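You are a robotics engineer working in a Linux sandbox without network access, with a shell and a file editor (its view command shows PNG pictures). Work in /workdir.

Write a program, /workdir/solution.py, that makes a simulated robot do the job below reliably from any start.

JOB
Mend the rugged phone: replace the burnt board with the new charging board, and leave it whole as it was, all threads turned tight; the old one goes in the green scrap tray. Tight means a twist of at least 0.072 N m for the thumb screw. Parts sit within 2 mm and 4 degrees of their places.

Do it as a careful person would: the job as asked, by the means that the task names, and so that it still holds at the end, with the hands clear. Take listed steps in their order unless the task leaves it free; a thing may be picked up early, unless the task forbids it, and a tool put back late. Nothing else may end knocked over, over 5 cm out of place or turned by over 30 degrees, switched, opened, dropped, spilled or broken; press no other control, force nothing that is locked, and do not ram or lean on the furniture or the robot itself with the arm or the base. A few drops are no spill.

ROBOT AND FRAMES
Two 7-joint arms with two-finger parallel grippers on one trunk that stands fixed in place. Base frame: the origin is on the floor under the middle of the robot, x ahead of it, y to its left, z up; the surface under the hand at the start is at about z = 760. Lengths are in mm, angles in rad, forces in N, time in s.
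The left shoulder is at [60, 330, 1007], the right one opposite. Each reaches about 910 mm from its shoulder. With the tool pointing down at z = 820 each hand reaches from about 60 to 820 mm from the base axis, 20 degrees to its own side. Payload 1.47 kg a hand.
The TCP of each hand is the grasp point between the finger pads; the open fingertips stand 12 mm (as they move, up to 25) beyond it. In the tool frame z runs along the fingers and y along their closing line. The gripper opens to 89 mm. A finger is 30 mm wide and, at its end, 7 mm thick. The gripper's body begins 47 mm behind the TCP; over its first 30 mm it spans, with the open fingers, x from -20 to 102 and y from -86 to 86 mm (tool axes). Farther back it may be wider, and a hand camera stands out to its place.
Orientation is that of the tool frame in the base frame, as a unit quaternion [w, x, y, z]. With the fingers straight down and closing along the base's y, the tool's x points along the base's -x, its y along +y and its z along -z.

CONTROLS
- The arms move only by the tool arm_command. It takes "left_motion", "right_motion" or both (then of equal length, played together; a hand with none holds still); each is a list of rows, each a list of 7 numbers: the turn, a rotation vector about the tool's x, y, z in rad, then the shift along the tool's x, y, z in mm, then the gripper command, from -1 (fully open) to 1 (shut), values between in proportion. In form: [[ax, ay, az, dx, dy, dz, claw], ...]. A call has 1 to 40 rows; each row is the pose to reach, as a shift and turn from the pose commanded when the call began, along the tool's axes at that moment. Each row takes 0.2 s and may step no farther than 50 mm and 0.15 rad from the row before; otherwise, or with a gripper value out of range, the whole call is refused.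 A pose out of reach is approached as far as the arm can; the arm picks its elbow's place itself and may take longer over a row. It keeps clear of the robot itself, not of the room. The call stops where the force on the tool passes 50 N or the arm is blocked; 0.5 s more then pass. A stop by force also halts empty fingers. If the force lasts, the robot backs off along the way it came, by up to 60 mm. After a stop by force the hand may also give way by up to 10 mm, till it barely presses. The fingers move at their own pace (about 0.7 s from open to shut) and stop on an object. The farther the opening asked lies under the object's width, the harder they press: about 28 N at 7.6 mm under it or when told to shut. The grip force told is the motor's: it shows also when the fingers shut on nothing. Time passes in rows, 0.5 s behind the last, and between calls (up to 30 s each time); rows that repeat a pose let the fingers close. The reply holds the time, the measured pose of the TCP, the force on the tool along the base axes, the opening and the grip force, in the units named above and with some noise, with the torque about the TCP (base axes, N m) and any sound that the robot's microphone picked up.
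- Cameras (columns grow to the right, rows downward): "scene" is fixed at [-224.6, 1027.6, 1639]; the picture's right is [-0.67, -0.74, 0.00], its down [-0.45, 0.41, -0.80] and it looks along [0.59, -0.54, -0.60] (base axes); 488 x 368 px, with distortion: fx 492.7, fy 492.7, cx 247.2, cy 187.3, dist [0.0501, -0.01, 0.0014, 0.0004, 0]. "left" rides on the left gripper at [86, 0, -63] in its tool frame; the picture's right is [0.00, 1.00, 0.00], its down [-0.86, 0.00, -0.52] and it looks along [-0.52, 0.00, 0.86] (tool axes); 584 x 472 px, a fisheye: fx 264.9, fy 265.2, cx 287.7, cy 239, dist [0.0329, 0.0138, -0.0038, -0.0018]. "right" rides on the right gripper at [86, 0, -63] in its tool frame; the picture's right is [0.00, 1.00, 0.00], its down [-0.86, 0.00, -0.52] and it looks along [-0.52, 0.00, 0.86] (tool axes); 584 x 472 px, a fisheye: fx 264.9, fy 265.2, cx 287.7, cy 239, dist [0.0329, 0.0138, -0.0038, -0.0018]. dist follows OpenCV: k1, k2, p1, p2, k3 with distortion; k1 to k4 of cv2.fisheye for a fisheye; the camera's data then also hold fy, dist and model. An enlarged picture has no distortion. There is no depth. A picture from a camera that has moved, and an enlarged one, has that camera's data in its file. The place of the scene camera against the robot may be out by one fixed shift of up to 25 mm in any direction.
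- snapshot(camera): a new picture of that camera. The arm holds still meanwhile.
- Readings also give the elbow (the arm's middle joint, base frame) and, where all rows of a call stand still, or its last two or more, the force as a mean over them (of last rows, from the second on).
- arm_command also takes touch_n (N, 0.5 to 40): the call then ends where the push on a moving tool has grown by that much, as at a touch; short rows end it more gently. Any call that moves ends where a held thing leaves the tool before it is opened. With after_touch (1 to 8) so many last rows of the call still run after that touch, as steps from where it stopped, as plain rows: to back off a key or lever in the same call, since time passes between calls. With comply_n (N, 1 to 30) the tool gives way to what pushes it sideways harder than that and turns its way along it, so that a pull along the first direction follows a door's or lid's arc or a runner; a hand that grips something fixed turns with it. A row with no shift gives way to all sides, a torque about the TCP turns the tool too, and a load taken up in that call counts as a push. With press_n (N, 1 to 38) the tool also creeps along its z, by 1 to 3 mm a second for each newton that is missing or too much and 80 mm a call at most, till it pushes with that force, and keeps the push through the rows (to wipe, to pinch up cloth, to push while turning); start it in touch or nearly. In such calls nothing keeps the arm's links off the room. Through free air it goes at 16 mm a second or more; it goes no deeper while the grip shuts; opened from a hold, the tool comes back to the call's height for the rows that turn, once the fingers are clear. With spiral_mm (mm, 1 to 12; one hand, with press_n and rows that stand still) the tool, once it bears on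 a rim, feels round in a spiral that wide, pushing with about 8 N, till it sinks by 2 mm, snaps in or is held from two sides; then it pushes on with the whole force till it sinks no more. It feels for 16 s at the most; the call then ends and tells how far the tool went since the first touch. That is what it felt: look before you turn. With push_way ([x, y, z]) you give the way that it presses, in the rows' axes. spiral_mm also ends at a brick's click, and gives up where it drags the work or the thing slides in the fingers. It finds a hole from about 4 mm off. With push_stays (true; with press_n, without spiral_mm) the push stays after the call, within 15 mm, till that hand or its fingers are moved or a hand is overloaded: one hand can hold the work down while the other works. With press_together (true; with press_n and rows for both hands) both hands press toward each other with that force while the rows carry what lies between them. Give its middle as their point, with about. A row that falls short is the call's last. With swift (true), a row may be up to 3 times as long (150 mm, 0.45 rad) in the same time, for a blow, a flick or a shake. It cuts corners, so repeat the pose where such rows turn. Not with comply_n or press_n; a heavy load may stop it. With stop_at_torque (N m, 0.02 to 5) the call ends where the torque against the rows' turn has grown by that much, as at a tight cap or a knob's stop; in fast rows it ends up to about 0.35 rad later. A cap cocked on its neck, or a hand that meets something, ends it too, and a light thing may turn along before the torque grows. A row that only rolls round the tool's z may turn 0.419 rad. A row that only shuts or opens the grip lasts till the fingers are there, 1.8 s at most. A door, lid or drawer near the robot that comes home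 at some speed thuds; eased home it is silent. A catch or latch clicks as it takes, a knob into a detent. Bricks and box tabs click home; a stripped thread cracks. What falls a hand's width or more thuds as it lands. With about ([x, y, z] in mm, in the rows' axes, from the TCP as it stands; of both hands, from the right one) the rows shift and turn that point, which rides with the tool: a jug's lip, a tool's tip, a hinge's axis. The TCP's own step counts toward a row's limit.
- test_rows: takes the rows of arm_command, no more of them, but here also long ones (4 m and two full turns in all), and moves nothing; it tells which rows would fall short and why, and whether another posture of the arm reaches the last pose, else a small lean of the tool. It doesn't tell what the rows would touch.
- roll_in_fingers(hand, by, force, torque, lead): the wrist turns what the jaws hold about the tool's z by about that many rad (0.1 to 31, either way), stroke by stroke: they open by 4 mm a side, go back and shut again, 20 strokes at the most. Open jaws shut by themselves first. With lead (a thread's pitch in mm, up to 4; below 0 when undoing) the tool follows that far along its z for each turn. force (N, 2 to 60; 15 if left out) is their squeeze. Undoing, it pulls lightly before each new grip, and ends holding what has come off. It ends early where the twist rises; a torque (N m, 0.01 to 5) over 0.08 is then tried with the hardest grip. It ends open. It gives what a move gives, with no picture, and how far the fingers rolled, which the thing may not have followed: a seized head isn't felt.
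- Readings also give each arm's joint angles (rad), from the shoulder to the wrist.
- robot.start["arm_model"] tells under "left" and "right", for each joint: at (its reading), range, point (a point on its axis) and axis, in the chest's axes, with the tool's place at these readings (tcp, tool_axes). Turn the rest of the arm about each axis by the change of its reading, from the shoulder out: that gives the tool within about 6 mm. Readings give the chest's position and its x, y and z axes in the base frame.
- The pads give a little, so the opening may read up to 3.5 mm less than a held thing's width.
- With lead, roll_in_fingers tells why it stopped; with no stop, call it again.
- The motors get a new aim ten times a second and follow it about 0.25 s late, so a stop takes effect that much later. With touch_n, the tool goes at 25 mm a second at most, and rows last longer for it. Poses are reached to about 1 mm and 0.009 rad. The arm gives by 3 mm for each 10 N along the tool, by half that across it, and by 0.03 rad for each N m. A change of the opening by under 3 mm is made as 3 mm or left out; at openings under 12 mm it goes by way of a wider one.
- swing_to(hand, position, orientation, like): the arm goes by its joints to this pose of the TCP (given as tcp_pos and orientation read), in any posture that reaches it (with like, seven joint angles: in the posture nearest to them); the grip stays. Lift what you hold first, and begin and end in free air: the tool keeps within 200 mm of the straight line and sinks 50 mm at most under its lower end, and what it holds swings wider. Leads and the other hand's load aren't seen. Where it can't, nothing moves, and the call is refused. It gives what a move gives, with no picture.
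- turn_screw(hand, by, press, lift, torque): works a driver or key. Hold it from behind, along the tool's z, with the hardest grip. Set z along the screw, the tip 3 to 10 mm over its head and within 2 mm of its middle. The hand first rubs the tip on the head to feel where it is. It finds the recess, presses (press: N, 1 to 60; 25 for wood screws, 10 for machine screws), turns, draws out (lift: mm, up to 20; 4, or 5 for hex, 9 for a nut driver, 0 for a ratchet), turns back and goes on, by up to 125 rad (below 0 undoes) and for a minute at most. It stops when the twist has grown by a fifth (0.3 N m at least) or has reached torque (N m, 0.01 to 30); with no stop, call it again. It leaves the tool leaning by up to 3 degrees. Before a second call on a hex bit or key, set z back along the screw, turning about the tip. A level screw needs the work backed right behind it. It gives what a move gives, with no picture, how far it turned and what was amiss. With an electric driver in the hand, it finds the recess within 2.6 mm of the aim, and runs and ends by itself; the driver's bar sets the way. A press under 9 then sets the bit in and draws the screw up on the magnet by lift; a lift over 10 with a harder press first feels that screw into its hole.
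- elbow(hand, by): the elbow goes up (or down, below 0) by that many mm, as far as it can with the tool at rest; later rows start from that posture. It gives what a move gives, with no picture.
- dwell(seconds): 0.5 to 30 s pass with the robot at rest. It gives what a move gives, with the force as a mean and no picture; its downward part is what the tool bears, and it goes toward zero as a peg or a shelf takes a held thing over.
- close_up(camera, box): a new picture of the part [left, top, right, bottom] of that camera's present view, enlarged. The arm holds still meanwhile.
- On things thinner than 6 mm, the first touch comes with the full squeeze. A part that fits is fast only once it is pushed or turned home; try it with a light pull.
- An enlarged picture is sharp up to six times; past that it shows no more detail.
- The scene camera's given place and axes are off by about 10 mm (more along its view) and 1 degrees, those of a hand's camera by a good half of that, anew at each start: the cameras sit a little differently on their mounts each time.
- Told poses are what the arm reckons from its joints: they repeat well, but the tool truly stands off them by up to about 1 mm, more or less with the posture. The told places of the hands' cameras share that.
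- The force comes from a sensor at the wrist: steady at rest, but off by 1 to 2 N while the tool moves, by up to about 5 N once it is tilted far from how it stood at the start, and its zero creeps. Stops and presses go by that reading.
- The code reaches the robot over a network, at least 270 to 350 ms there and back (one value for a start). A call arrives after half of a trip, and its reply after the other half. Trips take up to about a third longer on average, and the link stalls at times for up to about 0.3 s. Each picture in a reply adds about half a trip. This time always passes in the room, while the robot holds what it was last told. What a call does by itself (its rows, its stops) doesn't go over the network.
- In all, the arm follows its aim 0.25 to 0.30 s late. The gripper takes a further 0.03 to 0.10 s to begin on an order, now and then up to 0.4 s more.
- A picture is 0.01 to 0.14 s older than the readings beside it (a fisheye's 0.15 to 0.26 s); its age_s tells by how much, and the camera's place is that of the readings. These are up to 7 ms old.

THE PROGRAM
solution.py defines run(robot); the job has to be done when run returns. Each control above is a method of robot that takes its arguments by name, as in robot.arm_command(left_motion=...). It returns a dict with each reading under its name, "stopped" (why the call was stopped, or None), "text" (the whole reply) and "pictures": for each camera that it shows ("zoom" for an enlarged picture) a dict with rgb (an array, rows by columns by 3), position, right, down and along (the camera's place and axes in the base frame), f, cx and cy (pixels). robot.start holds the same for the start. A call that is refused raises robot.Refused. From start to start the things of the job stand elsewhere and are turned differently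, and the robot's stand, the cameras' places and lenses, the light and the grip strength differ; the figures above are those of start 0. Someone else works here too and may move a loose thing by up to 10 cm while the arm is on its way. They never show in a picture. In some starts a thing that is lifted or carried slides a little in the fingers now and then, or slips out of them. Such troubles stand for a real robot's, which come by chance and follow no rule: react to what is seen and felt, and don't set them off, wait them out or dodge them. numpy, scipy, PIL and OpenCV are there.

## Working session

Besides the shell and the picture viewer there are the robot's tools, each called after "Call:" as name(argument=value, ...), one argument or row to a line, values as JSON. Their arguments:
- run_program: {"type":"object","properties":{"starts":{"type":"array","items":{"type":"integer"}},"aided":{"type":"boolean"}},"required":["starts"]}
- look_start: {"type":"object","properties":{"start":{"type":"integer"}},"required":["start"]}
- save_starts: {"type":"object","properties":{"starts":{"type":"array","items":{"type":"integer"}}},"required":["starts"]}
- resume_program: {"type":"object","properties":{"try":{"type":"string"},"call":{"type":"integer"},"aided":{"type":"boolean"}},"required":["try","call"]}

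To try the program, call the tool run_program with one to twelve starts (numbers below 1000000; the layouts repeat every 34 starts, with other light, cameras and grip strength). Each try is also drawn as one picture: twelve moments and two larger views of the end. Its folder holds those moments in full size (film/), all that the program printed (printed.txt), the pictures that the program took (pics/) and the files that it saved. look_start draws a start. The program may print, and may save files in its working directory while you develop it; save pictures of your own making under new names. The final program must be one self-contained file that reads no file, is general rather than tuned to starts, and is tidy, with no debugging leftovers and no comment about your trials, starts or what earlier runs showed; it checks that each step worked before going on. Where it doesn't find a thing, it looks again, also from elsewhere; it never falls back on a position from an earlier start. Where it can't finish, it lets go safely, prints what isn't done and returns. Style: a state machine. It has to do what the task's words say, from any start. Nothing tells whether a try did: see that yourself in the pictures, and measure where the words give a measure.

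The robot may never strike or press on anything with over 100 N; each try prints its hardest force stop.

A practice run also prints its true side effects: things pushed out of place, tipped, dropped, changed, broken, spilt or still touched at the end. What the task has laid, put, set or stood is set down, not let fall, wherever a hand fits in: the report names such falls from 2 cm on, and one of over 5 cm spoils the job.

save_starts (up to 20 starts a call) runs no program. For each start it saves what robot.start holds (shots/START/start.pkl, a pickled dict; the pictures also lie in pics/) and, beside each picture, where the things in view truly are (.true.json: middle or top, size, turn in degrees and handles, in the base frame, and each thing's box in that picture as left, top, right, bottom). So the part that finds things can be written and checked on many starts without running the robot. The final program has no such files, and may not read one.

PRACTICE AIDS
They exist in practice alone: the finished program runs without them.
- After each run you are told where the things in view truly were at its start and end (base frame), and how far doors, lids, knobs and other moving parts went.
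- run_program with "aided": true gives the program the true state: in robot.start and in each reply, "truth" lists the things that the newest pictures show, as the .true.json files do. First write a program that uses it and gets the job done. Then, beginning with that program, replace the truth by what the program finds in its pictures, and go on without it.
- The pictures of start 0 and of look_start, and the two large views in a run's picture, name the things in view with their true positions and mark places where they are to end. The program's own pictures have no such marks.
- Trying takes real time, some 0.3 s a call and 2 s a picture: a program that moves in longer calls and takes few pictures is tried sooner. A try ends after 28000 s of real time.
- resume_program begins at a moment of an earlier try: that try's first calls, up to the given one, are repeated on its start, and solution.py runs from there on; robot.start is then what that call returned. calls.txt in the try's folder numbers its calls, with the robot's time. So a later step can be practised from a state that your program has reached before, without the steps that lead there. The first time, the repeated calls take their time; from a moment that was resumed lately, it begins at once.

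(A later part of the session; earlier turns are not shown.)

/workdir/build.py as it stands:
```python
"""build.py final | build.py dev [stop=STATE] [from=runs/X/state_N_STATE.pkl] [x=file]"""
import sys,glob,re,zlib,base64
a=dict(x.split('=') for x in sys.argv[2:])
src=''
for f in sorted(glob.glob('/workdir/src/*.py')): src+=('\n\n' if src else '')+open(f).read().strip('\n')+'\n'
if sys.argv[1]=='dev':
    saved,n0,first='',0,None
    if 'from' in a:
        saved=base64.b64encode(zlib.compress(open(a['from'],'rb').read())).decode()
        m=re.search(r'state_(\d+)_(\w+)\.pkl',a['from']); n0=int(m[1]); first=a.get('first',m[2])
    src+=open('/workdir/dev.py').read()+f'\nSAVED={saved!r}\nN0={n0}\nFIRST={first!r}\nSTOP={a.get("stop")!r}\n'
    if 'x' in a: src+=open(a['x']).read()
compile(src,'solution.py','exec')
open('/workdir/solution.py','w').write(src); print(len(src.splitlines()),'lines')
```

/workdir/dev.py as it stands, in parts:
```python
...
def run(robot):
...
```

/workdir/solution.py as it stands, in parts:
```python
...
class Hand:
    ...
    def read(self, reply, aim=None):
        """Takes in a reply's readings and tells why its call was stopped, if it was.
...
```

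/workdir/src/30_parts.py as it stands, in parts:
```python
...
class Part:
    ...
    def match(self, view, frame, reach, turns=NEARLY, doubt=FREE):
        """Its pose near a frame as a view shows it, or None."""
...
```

```bash
cd /workdir; cp -r src src_036; for s in 108 111 104 117 121 128; do echo == $s; grep -h "CHAOS\|^      screw \|SETBACK" runs/036_start$s/log.txt | python3 -c "
import sys,re
out=[];run=[]
def flush():
    global run
    if run:
        b=max(run); out.append('%s%.2f/t%.1f@z%d'%('[%d]'%len(run) if len(run)>1 else '',b[0],b[1],b[2])); run=[]
for l in sys.stdin:
    m=re.match(r'\s+screw (\S+) tilt (\S+) \[(.*?)\]',l)
    if m:
        r=(float(m[1]),float(m[2]),float(m[3].split()[2])); run.append(r)
        if r[0]>.2: flush()
    else: flush(); out.append('DROP' if 'CHAOS' in l else '' if 'slipped' in l else l.strip()[16:40])
flush(); print(' '.join(out))"; done
```

```text
== 108
DROP  [2]0.24/t1.6@z767 0.38/t1.6@z767 DROP  [2]0.27/t1.6@z767 0.32/t1.6@z767 0.31/t0.0@z776 DROP  0.32/t0.0@z776 [2]0.30/t0.0@z811 0.35/t0.0@z811 0.37/t0.0@z776 0.30/t0.0@z776 0.39/t0.0@z776
== 111
0.38/t0.0@z776 0.38/t0.0@z776 0.37/t0.0@z776 DROP  [2]0.22/t0.9@z806 [4]0.21/t0.0@z776 [6]0.29/t1.6@z786 [2]0.32/t1.6@z767 0.30/t1.6@z767 DROP  [2]0.34/t1.6@z767 0.31/t1.6@z767 0.33/t0.0@z776 0.38/t0.0@z776
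== 104
0.43/t0.0@z776 0.39/t0.0@z776 0.43/t0.0@z776 DROP  [2]0.38/t0.0@z776 0.39/t0.0@z776 0.38/t0.0@z776 DROP  [2]0.38/t0.0@z776 0.38/t0.0@z776 DROP  [2]0.36/t0.0@z776 0.41/t0.0@z776 the fingers met somethin 0.42/t0.0@z776 the fingers met somethin 0.36/t1.6@z767 0.34/t1.6@z767 0.36/t0.0@z776
== 117
DROP  [2]0.39/t0.0@z811 0.44/t0.0@z811 0.30/t0.0@z776 0.35/t0.0@z776 0.33/t0.0@z776 0.36/t0.0@z776 DROP  [2]0.34/t1.6@z767 0.32/t1.6@z767 DROP  [2]0.31/t1.6@z767 0.27/t1.6@z767 0.34/t0.0@z776
== 121
DROP  [2]0.37/t0.0@z776 0.37/t0.0@z776 DROP  0.39/t0.0@z776 [4]0.23/t1.6@z767 [2]0.36/t0.0@z811 [4]0.26/t0.9@z790 [2]0.45/t0.0@z811 0.36/t0.0@z811 DROP  0.37/t0.0@z776 [6]0.26/t3.1@z795 [6]0.43/t3.1@z795 0.35/t3.1@z795 0.34/t1.6@z767 0.31/t0.0@z776 0.36/t0.0@z776 0.31/t0.0@z776
== 128
DROP  [2]0.23/t0.0@z795 0.32/t0.0@z811 0.44/t0.0@z811 0.39/t0.0@z776 0.34/t0.0@z776 0.40/t0.0@z776 DROP  [2]0.36/t1.6@z786 0.28/t1.6@z767 0.33/t1.6@z767 DROP  [2]0.30/t1.6@z767 0.33/t1.6@z767 0.36/t0.0@z776 0.35/t0.0@z776
```

```bash
cd /workdir; cat > lint.py <<'E'
import ast,re,collections,sys
src=open('solution.py').read(); t=ast.parse(src)
for i,l in enumerate(src.split('\n'),1):
    if len(l)>120: print('LONG',i,l.strip()[:70])
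    if l.rstrip()!=l: print('TRAIL',i)
words=collections.Counter(re.findall(r'[A-Za-z_]\w*',re.sub(r'"""[\s\S]*?"""|#.*','',src)))
for n in ast.walk(t):
    names=[]
    if isinstance(n,(ast.FunctionDef,ast.ClassDef)): names=[n.name]
    elif isinstance(n,ast.Name) and isinstance(n.ctx,ast.Store): names=[n.id]
    elif isinstance(n,ast.Attribute) and isinstance(n.ctx,ast.Store): names=[n.attr]
    elif isinstance(n,ast.alias): names=[n.asname or n.name]
    for x in names:
        if words[x]<2 and not x.startswith('__'): print('UNUSED',x,getattr(n,'lineno',''))
for f in ast.walk(t):
    if isinstance(f,ast.FunctionDef):
        loads={n.id for n in ast.walk(f) if isinstance(n,ast.Name) and isinstance(n.ctx,ast.Load)}
        for x in {n.id for n in ast.walk(f) if isinstance(n,ast.Name) and isinstance(n.ctx,ast.Store)}|{a.arg for a in f.args.args}:
            if x not in loads and x not in('_','self'): print('LOCAL',f.name,x)
stores={n.attr for n in ast.walk(t) if isinstance(n,ast.Attribute) and isinstance(n.ctx,ast.Store)}
loads={n.attr for n in ast.walk(t) if isinstance(n,ast.Attribute) and isinstance(n.ctx,ast.Load)}
print('ATTR never read',stores-loads)
import builtins
defined=set(dir(builtins))|{n.id for n in ast.walk(t) if isinstance(n,ast.Name) and isinstance(n.ctx,ast.Store)}|{n.name for n in ast.walk(t) if isinstance(n,(ast.FunctionDef,ast.ClassDef,ast.ExceptHandler))}|{n.arg for n in ast.walk(t) if isinstance(n,ast.arg)}|{(n.asname or n.name) for n in ast.walk(t) if isinstance(n,ast.alias)}
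print('UNDEFINED',{n.id for n in ast.walk(t) if isinstance(n,ast.Name)}-defined)
E
python3 build.py final; python3 lint.py
```

```text
1816 lines
LONG 156 return np.any([self.behind(self.tool, [[-16 - margin, side * inner, -5
LONG 985 clear = ~view.hidden(points, 4) & (np.linalg.norm(points - view.camera
LONG 1607 return part.seek(hand.close_up, frame, reach, [other for other in self
UNUSED survey 1131
UNUSED calibrate 1151
UNUSED fetch_board 1158
UNUSED screws_out 1171
UNUSED shell_off 1181
UNUSED battery_out 1185
UNUSED speaker_out 1189
UNUSED scrap_board 1193
UNUSED board_in 1208
UNUSED speaker_in 1222
UNUSED battery_in 1226
UNUSED shell_on 1230
UNUSED screws_in 1234
UNUSED tighten 1245
ATTR never read {'back_to'}
UNDEFINED set()
```

```bash
cd /workdir && wc -l src/*.py && python3 lint.py | head -40
```

```text
   16 src/00_head.py
  174 src/10_vision.py
  231 src/20_match.py
  250 src/30_parts.py
  230 src/40_hand.py
  131 src/50_bench.py
  769 src/60_job.py
    2 src/90_run.py
 1803 total
LONG 156 return np.any([self.behind(self.tool, [[-16 - margin, side * inner, -5
LONG 985 clear = ~view.hidden(points, 4) & (np.linalg.norm(points - view.camera
LONG 1607 return part.seek(hand.close_up, frame, reach, [other for other in self
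UNUSED survey 1131
UNUSED calibrate 1151
UNUSED fetch_board 1158
UNUSED screws_out 1171
UNUSED shell_off 1181
UNUSED battery_out 1185
UNUSED speaker_out 1189
UNUSED scrap_board 1193
UNUSED board_in 1208
UNUSED speaker_in 1222
UNUSED battery_in 1226
UNUSED shell_on 1230
UNUSED screws_in 1234
UNUSED tighten 1245
ATTR never read {'back_to'}
UNDEFINED set()
```

```bash
cd /workdir && cat src/00_head.py src/10_vision.py src/20_match.py
```

```text
"""Replaces the burnt charging board of a rugged phone.

The left hand fetches the new board; the right hand opens the phone, swaps the boards and closes it again.
Every part is found in the hand cameras' pictures before it is taken and checked there after it is set down.
Lengths are in mm, angles in rad, forces in N.
"""
from collections import Counter, namedtuple
from enum import Enum
from itertools import combinations, product

import cv2
import numpy as np
from scipy import ndimage
from scipy.optimize import least_squares
from scipy.spatial.transform import Rotation

# ---------------------------------------------------------------- geometry

UP = np.array([0.0, 0.0, 1.0])
OPEN = 88.8


def tip_length(width):
    """How far the fingertips stand beyond the TCP at an opening."""
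    return float(np.interp(width, (0, 14, 26, 40, 56, 72, OPEN), (24.5, 25.3, 25.3, 24.3, 22.1, 18.2, 12.2)))


def rot(axis, angle):
    return Rotation.from_euler(axis, angle).as_matrix()


def rotvec(v):
    return Rotation.from_rotvec(v).as_matrix()


def pointing_down(yaw, lean=0.0):
    """Tool axes with the fingers down. A lean raises the camera's side and sends the fingertips towards it."""
    return rot("z", yaw) @ np.diag([-1.0, 1.0, -1.0]) @ rot("y", lean)


def unit(vectors):
    return vectors / np.linalg.norm(vectors, axis=-1, keepdims=True)


def wrap(angle):
    return (angle + np.pi) % (2 * np.pi) - np.pi


class Pose:
    """A rigid frame. `a @ b` chains two frames, `a(points)` maps points out of the frame."""

    def __init__(self, p=(0, 0, 0), R=None):
        self.p = np.array(p, float)
        self.R = np.eye(3) if R is None else np.array(R, float)

    @staticmethod
    def level(x, y, z, yaw=0.0):
        return Pose((x, y, z), rot("z", yaw))

    def __matmul__(self, other):
        return Pose(self(other.p), self.R @ other.R)

    def __call__(self, points):
        return np.asarray(points, float) @ self.R.T + self.p

    def inv(self):
        return Pose(-self.R.T @ self.p, self.R.T)

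    def moved(self, shift):
        return Pose(self.p + shift, self.R)

    def at_height(self, z):
        return Pose((self.p[0], self.p[1], z), self.R)

    def level_frame(self):
        return Pose.level(*self.p, self.yaw)

    def nudged(self, six):
        """Shifted and turned along its own axes by [dx, dy, dz, rx, ry, rz]."""
        return self @ Pose(six[:3], rotvec(six[3:]))

    @property
    def yaw(self):
        return float(np.arctan2(self.R[1, 0], self.R[0, 0]))

    @property
    def tilt(self):
        return float(np.arccos(np.clip(abs(self.R[2, 2]), 0, 1)))

    @property
    def turn(self):
        return Rotation.from_matrix(self.R).as_rotvec()

    @property
    def angle(self):
        return float(np.linalg.norm(self.turn))


def rectangle(x0, x1, y0, y1):
    return np.array([[x0, y0], [x1, y0], [x1, y1], [x0, y1]], float)


def chamfered(x0, x1, y0, y1, cut):
    return np.array([[x0, y0 + cut], [x0 + cut, y0], [x1 - cut, y0], [x1, y0 + cut],
                     [x1, y1 - cut], [x1 - cut, y1], [x0 + cut, y1], [x0, y1 - cut]], float)


def disc(x, y, radius, corners=20):
    a = np.arange(corners) * 2 * np.pi / corners
    return np.c_[x + radius * np.cos(a), y + radius * np.sin(a)]


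def raised(outline, z):
    return np.c_[outline, np.full(len(outline), z)]


# ---------------------------------------------------------------- pictures

class View:
    """A picture and the camera that took it; `mount` corrects the camera's told place."""

    def __init__(self, picture, mount=None, tool=None, width=OPEN):
        self.picture, self.tool, self.width = picture, tool, width
        self.rgb = np.asarray(picture["rgb"], np.float32)
        u, _, vt = np.linalg.svd(np.column_stack([picture[k] for k in ("right", "down", "along")]))
        self.told = Pose(picture["position"], u @ vt)
        self.camera = self.told @ (mount or Pose())

    def project(self, points, camera=None):
        x, y, z = np.atleast_2d((camera or self.camera).inv()(points)).T
        pic = self.picture
        if pic.get("model") == "fisheye":
            r = np.hypot(x, y) + 1e-9
            t = np.arctan2(r, z)
            scale = t * np.polyval([*pic["dist"][3::-1], 1], t * t) / r
        else:
            scale = 1 / np.maximum(z, 1e-3)
        return np.c_[pic["cx"] + pic["f"] * x * scale, pic["cy"] + pic.get("fy", pic["f"]) * y * scale]

    def inside(self, uv, margin=1):
        rows, columns = self.rgb.shape[:2]
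        return ((uv[..., 0] >= margin) & (uv[..., 0] < columns - 1 - margin)
                & (uv[..., 1] >= margin) & (uv[..., 1] < rows - 1 - margin))

    def behind(self, frame, corners, points):
        """Which points a box covers that is given by two opposite corners in a frame."""
        eye = frame.inv()(self.camera.p)
        hits = (np.array(corners)[:, None] - eye) / (frame.inv()(points) - eye + 1e-9)
        enter, leave = hits.min(0).max(1), hits.max(0).min(1)
        return (enter < leave) & (enter < 1)

    def hidden(self, points, margin=0.0):
        """Which points the hand's own fingers cover."""
        inner, outer, tip = self.width / 2 - 0.5 - margin, self.width / 2 + 14 + margin, tip_length(self.width) + 1
        return np.any([self.behind(self.tool, [[-16 - margin, side * inner, -50], [16 + margin, side * outer, tip + margin]],
                                   points) for side in (-1, 1)], axis=0)

    def at_height(self, point, z):
        """Where the line of sight to a point passes a height."""
        ray = point - self.camera.p
        return point + ray * (z - point[2]) / ray[2]

    def pixels_per_mm(self, point):
        return self.picture["f"] / np.linalg.norm(point - self.camera.p)

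    def plan(self, frame, half_x, half_y, step):
        return Plan(self, frame, half_x, half_y, step)


class Plan:
    """A view resampled onto the x-y plane of a frame: columns run along x, rows along y."""

    def __init__(self, view, frame, half_x, half_y, step):
        self.frame, self.step = frame, step
        self.middle = np.array([round(half_x / step), round(half_y / step)])
        columns, rows = np.meshgrid(np.arange(2 * self.middle[0] + 1), np.arange(2 * self.middle[1] + 1))
        self.points = self.point(np.c_[columns.ravel(), rows.ravel()]).reshape(*rows.shape, 3)
        uv = view.project(self.points.reshape(-1, 3)).reshape(*rows.shape, 2).astype(np.float32)
        rgb = view.rgb
        blur = 0.4 * step * view.pixels_per_mm(frame.p)
        if blur > 0.5:
            rgb = cv2.GaussianBlur(rgb, (0, 0), blur)
        self.rgb = cv2.remap(rgb, uv[..., 0], uv[..., 1], cv2.INTER_LINEAR, borderMode=cv2.BORDER_REPLICATE)
        self.seen = view.inside(uv)

    def point(self, cells):
        return self.frame(raised((np.atleast_2d(cells) - self.middle) * self.step, 0))

    def cell(self, points):
        return np.atleast_2d(self.frame.inv()(points))[:, :2] / self.step + self.middle
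# ---------------------------------------------------------------- matching patterns to pictures

class Patch:
    """A flat, evenly coloured area of a part. With `against`, its rim serves for exact fits."""

    def __init__(self, outline, z, colour, against=None):
        self.outline, self.z = np.asarray(outline, float), z
        self.colour = None if colour is None else np.array(colour, float)
        self.against = against


class Pattern:
    """What a part looks like from above, in its own frame."""

    def __init__(self, patches, spacing):
        self.patches = patches
        points, normals, weights = [], [], []
        for patch in patches:
            if patch.against is None:
                continue
            weight = patch.colour - patch.against
            for a, b in zip(patch.outline, np.roll(patch.outline, -1, axis=0)):
                length = np.linalg.norm(b - a)
                count = max(1, int(length / spacing))
                for k in range(count):
                    points.append([*(a + (b - a) * (k + 1) / (count + 1)), patch.z])
                    normals.append([(b[1] - a[1]) / length, (a[0] - b[0]) / length, 0])
                    weights.append(weight / np.linalg.norm(weight))
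        self.points, self.normals, self.weights = map(np.array, (points, normals, weights))
        self.radius = max(np.linalg.norm(patch.outline, axis=1).max() for patch in patches)

    def paint(self, yaw, step):
        """The pattern as a small picture and the mask of its known cells."""
        fine, half = 3, int(self.radius / step) + 2
        size = 2 * half + 1
        canvas = np.zeros((size * fine, size * fine, 4), np.float32)
        for patch in self.patches:
            cells = (patch.outline @ rot("z", yaw)[:2, :2].T / step + half + 0.5) * fine - 0.5
            value = (0, 0, 0, 0) if patch.colour is None else (*patch.colour, 1)
            cv2.fillPoly(canvas, [np.round(cells * 16).astype(np.int32)], value, shift=4)
        canvas = cv2.resize(canvas, (size, size), interpolation=cv2.INTER_AREA)
        cover = cv2.GaussianBlur(canvas, (0, 0), 0.7)
        return cover[..., :3] / np.maximum(cover[..., 3:], 1e-3), (canvas[..., 3] > 0.9).astype(np.float32)


def search(view, pattern, frame, reach, turns, step, keep=3):
    """The likeliest poses of a pattern in a frame's plane, within `reach` of its origin, as (likeness, pose)."""
    half = reach + pattern.radius + 3 * step
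    plan = view.plan(frame, half, half, step)
    image = plan.rgb - plan.rgb.mean()
    squares = (image ** 2).sum(2)
    best, best_turn = -1.0, 0.0
    for turn in turns:
        colours, mask = pattern.paint(turn, step)
        cells = mask.sum()
        template = (colours - (colours * mask[..., None]).sum() / (3 * cells)) * mask[..., None]
        product = cv2.matchTemplate(image, template.astype(np.float32), cv2.TM_CCORR)
        total = cv2.matchTemplate(image.sum(2), mask, cv2.TM_CCORR)
        spread = cv2.matchTemplate(squares, mask, cv2.TM_CCORR) - total ** 2 / (3 * cells)
        likeness = product / np.sqrt((np.maximum(spread, 0) + 200 * cells) * (template ** 2).sum())
        best_turn = np.where(likeness > best, turn, best_turn)
        best = np.maximum(best, likeness)
    rim = (image.shape[0] - best.shape[0]) // 2
    best = np.where(plan.seen[rim:-rim, rim:-rim], best, -1)
    return [(likeness, Pose(plan.point(np.add(cell, rim))[0], frame.R @ rot("z", best_turn[cell[::-1]])))
            for likeness, cell in peaks(best, keep, max(2, 0.12 * reach / step))]


def search_disc(view, radius, frame, reach, step=0.15):
    """The likeliest pose of a mirroring disc, as (likeness, pose). Only its rim and its evenness tell."""
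    blur, cells = 0.2 / step, radius / step
    plan = view.plan(frame, reach + radius + 2, reach + radius + 2, step)
    down, across = np.gradient(cv2.GaussianBlur(np.log(plan.rgb + 30), (0, 0), blur), axis=(0, 1))

    def strength(slope):
        size = blur * np.linalg.norm(slope, axis=2)
        return size / (size + 0.04)

    rim = np.mean([ndimage.shift(strength(x * across + y * down), (-y * cells, -x * cells), order=1)
                   for x, y in disc(0, 0, 1, 32)], axis=0)
    inner = cv2.getStructuringElement(cv2.MORPH_ELLIPSE, (2 * int(cells - 3.5 * blur) + 1,) * 2)
    likeness = rim - cv2.filter2D(strength(np.hypot(across, down)), -1, inner / inner.sum())
    likeness[~plan.seen | (np.linalg.norm(plan.points - frame.p, axis=2) > reach)] = -1
    _, best, _, cell = cv2.minMaxLoc(likeness)
    return best, Pose(plan.point(cell)[0], frame.R)


class Lines:
    """The lines that a view shows round a point, sorted by direction: they give away things of bare metal."""

    STEP, WAYS = 0.3, 12

    def __init__(self, view, around, reach, radius, boxes):
        """For a thing of some radius within reach of the line of sight to a point; `boxes` are left out."""
        ray = unit(around - view.camera.p)
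        across = unit(np.cross(ray, view.camera.R[:, 1]))
        self.view, self.span, self.rim = view, int(reach / self.STEP), int(radius / self.STEP)
        half = (self.span + self.rim) * self.STEP
        self.plan = view.plan(Pose(around, np.c_[across, np.cross(ray, across), ray]), half, half, self.STEP / 2)
        down, right = np.gradient(cv2.GaussianBlur(np.log(self.plan.rgb + 30), (0, 0), 1.4), axis=(0, 1))
        slopes = (np.linalg.norm(x * down - y * right, axis=2) for x, y in disc(0, 0, 1, 2 * self.WAYS)[:self.WAYS])
        strong = np.float32([cv2.GaussianBlur(slope / (slope + 0.03), (0, 0), 1)[::2, ::2] for slope in slopes])
        self.maps = np.r_[strong - 0.7 * np.roll(strong, self.WAYS // 2, 0) - 0.1, [0.15 - 0.7 * strong.max(0)]]
        far = 2 * self.plan.points[::2, ::2].reshape(-1, 3) - view.camera.p
        covered = np.any([view.hidden(far, 1), *(view.behind(*box, far) for box in boxes)], axis=0)
        self.maps *= self.plan.seen[::2, ::2] & ~covered.reshape(strong.shape[1:])
        rgb, inner = self.plan.rgb[::2, ::2], slice(self.rim, -self.rim)
        grey = np.clip(3.9 - 12.5 * np.ptp(rgb, axis=2) / (rgb.max(2) + 20), 0, 1)
        self.metal = np.minimum(3 * cv2.GaussianBlur(grey, (0, 0), 3 / self.STEP), 1)[inner, inner]

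    def cells(self, points):
        eye, frame = self.view.camera.p, self.plan.frame
        scale = (frame.p - eye) @ frame.R[:, 2] / ((points - eye) @ frame.R[:, 2])
        return self.plan.cell(eye + scale[:, None] * (points - eye)) / 2

    def best_place(self, points, ways):
        """Where a drawing agrees best, as (likeness, point on its line of sight). Each direction has to agree."""
        cells = self.cells(points)
        x, y = (self.cells(points + 0.1 * ways) - cells).T
        kinds = np.where(ways.any(1), np.round(np.arctan2(y, x) * self.WAYS / np.pi) % self.WAYS, self.WAYS).astype(int)
        size, sums = 2 * self.span + 1, np.zeros((5, *self.metal.shape), np.float32)
        for kind, (x, y) in zip(kinds, np.clip(np.round(cells).astype(int) - self.span, 0, 2 * self.rim)):
            sums[kind // 3] += self.maps[kind, y:y + size, x:x + size]
        worst = (sums[:4] / np.float32(np.bincount(kinds // 3, minlength=4)[:4, None, None] + 4)).min(0)
        _, likeness, _, cell = cv2.minMaxLoc((sums.sum(0) / (120 * len(kinds)) ** 0.5 + 0.3 * worst) * self.metal)
        return likeness, self.plan.point(2 * np.add(cell, self.rim))[0]


def peaks(scores, count, apart):
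    """The highest scores and their (column, row), some cells apart."""
    scores = scores.astype(np.float32)
    for _ in range(count):
        _, score, _, cell = cv2.minMaxLoc(scores)
        yield score, cell
        cv2.circle(scores, cell, int(apart), -1, -1)


class Edges:
    """Where a pattern's rims truly lie in a view, sought within `reach` mm of where a pose puts them."""

    def __init__(self, view, pattern, pose, reach, camera=None):
        world = pose(pattern.points)
        normals = pattern.normals @ pose.R.T
        uv = view.project(world, camera)
        along = view.project(world + np.cross(pose.R[:, 2], normals), camera) - uv
        along /= np.linalg.norm(along, axis=1, keepdims=True) + 1e-9
        across = np.c_[-along[:, 1], along[:, 0]]
        scale = ((view.project(world + normals, camera) - uv) * across).sum(1)
        across *= np.sign(scale)[:, None]
        scale = np.maximum(np.abs(scale), 1e-3)
        span = int(2 * np.clip(reach * np.median(scale), 2, 40)) + 6
        offsets = 0.5 * np.arange(-span, span + 1)
        profile = 0
        for side in (-1.0, 0.0, 1.0):
            at = (uv + side * along)[:, None] + offsets[:, None] * across[:, None]
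            at = at.astype(np.float32)
            colours = cv2.remap(view.rgb, at[..., 0], at[..., 1], cv2.INTER_CUBIC)
            profile = profile + (colours * pattern.weights[:, None]).sum(2) / 3
        fall = -2 * ndimage.gaussian_filter1d(profile, 2.0, axis=1, order=1)
        rows = np.arange(len(uv))
        peak = 5 + np.argmax((fall * (1 - 0.4 * (offsets / offsets[-1]) ** 2))[:, 5:-5], axis=1)
        before, here, after = (fall[rows, peak + k] for k in (-1, 0, 1))
        shift = np.clip((after - before) / np.maximum(2 * (2 * here - before - after), 1e-6), -1, 1)
        self.visible = view.inside(uv, 4) & ~view.hidden(world)
        strong = (here > 3.0) & (here >= before - 0.05 * here) & (here >= after - 0.05 * here)
        self.used = self.visible & strong
        self.view, self.points = view, pattern.points[self.used]
        self.across, self.scale = across[self.used], scale[self.used]
        self.pixels = (uv + (offsets[peak] + 0.5 * shift)[:, None] * across)[self.used]

    def misses(self, pose, camera=None):
        """How far, in mm, each rim point lies from the edge found for it."""
        if not len(self.points):
            return np.zeros(0)
        return ((self.view.project(pose(self.points), camera) - self.pixels) * self.across).sum(1) / self.scale

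    def hits(self, pose):
        return (np.abs(self.misses(pose)) < np.maximum(0.3, 0.8 / self.scale)).sum()


def robust(misses, scale):
    return np.sign(misses) * np.sqrt(np.log1p((misses / scale) ** 2))


LEVEL = (30, 30, 0.01, 1e-4, 1e-4, 0.5)
FREE = (30, 30, 30, 0.5, 0.5, 0.5)
HELD = (30, 30, 30, 0.02, 0.5, 0.1)
FIXED = (0.01, 0.01, 0.01, 1e-4, 1e-4, 1e-4)


def fit(views, pattern, pose, doubt=LEVEL, reaches=(2.5, 1.2, 0.6)):
    """Refines a pose on the edges in some views, and tells which share of the rims then agrees with them.

    `doubt` is how far each of the pose's six numbers may be off.
    """
    doubt, six = np.array(doubt, float), np.zeros(6)
    for reach in reaches:
        edges = [Edges(view, pattern, pose.nudged(six * doubt), reach) for view in views]

        def errors(x):
            trial = pose.nudged(x * doubt)
            return np.concatenate([robust(e.misses(trial), 0.25 * reach) for e in edges] + [x])

        six = least_squares(errors, six, x_scale="jac", max_nfev=25).x
    pose = pose.nudged(six * doubt)
    expected = max(sum(e.visible.sum() for e in edges), 0.27 * len(pattern.points))
    return pose, sum(e.hits(pose) for e in edges) / expected


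def solve_mount(sightings, pattern, pose, pose_doubt):
    """How a hand's camera truly sits, and where the pattern is, from (view, fitted pose) pairs."""
    doubt = np.r_[[6, 6, 6, 0.012, 0.012, 0.012], pose_doubt]
    edges = [Edges(view, pattern, seen, 0.6) for view, seen in sightings]
    targets = [view.camera.inv()(seen(pattern.points[::12])) for view, seen in sightings]

    def unpack(x):
        x = x * doubt
        return Pose(x[:3], rotvec(x[3:6])), pose.nudged(x[6:])

    def rough(x):
        mount, trial = unpack(x)
        return np.concatenate([((view.told @ mount).inv()(trial(pattern.points[::12])) - target).ravel()
                               for (view, _), target in zip(sightings, targets)] + [x])

    def exact(x):
        mount, trial = unpack(x)
        return np.concatenate([robust(e.misses(trial, e.view.told @ mount), 0.4) for e in edges] + [x])

    x = least_squares(exact, least_squares(rough, np.zeros(12)).x, x_scale="jac", max_nfev=40).x
    mount, pose = unpack(x)
    return mount, pose, max(np.median(np.abs(e.misses(pose, e.view.told @ mount))) for e in edges)
```

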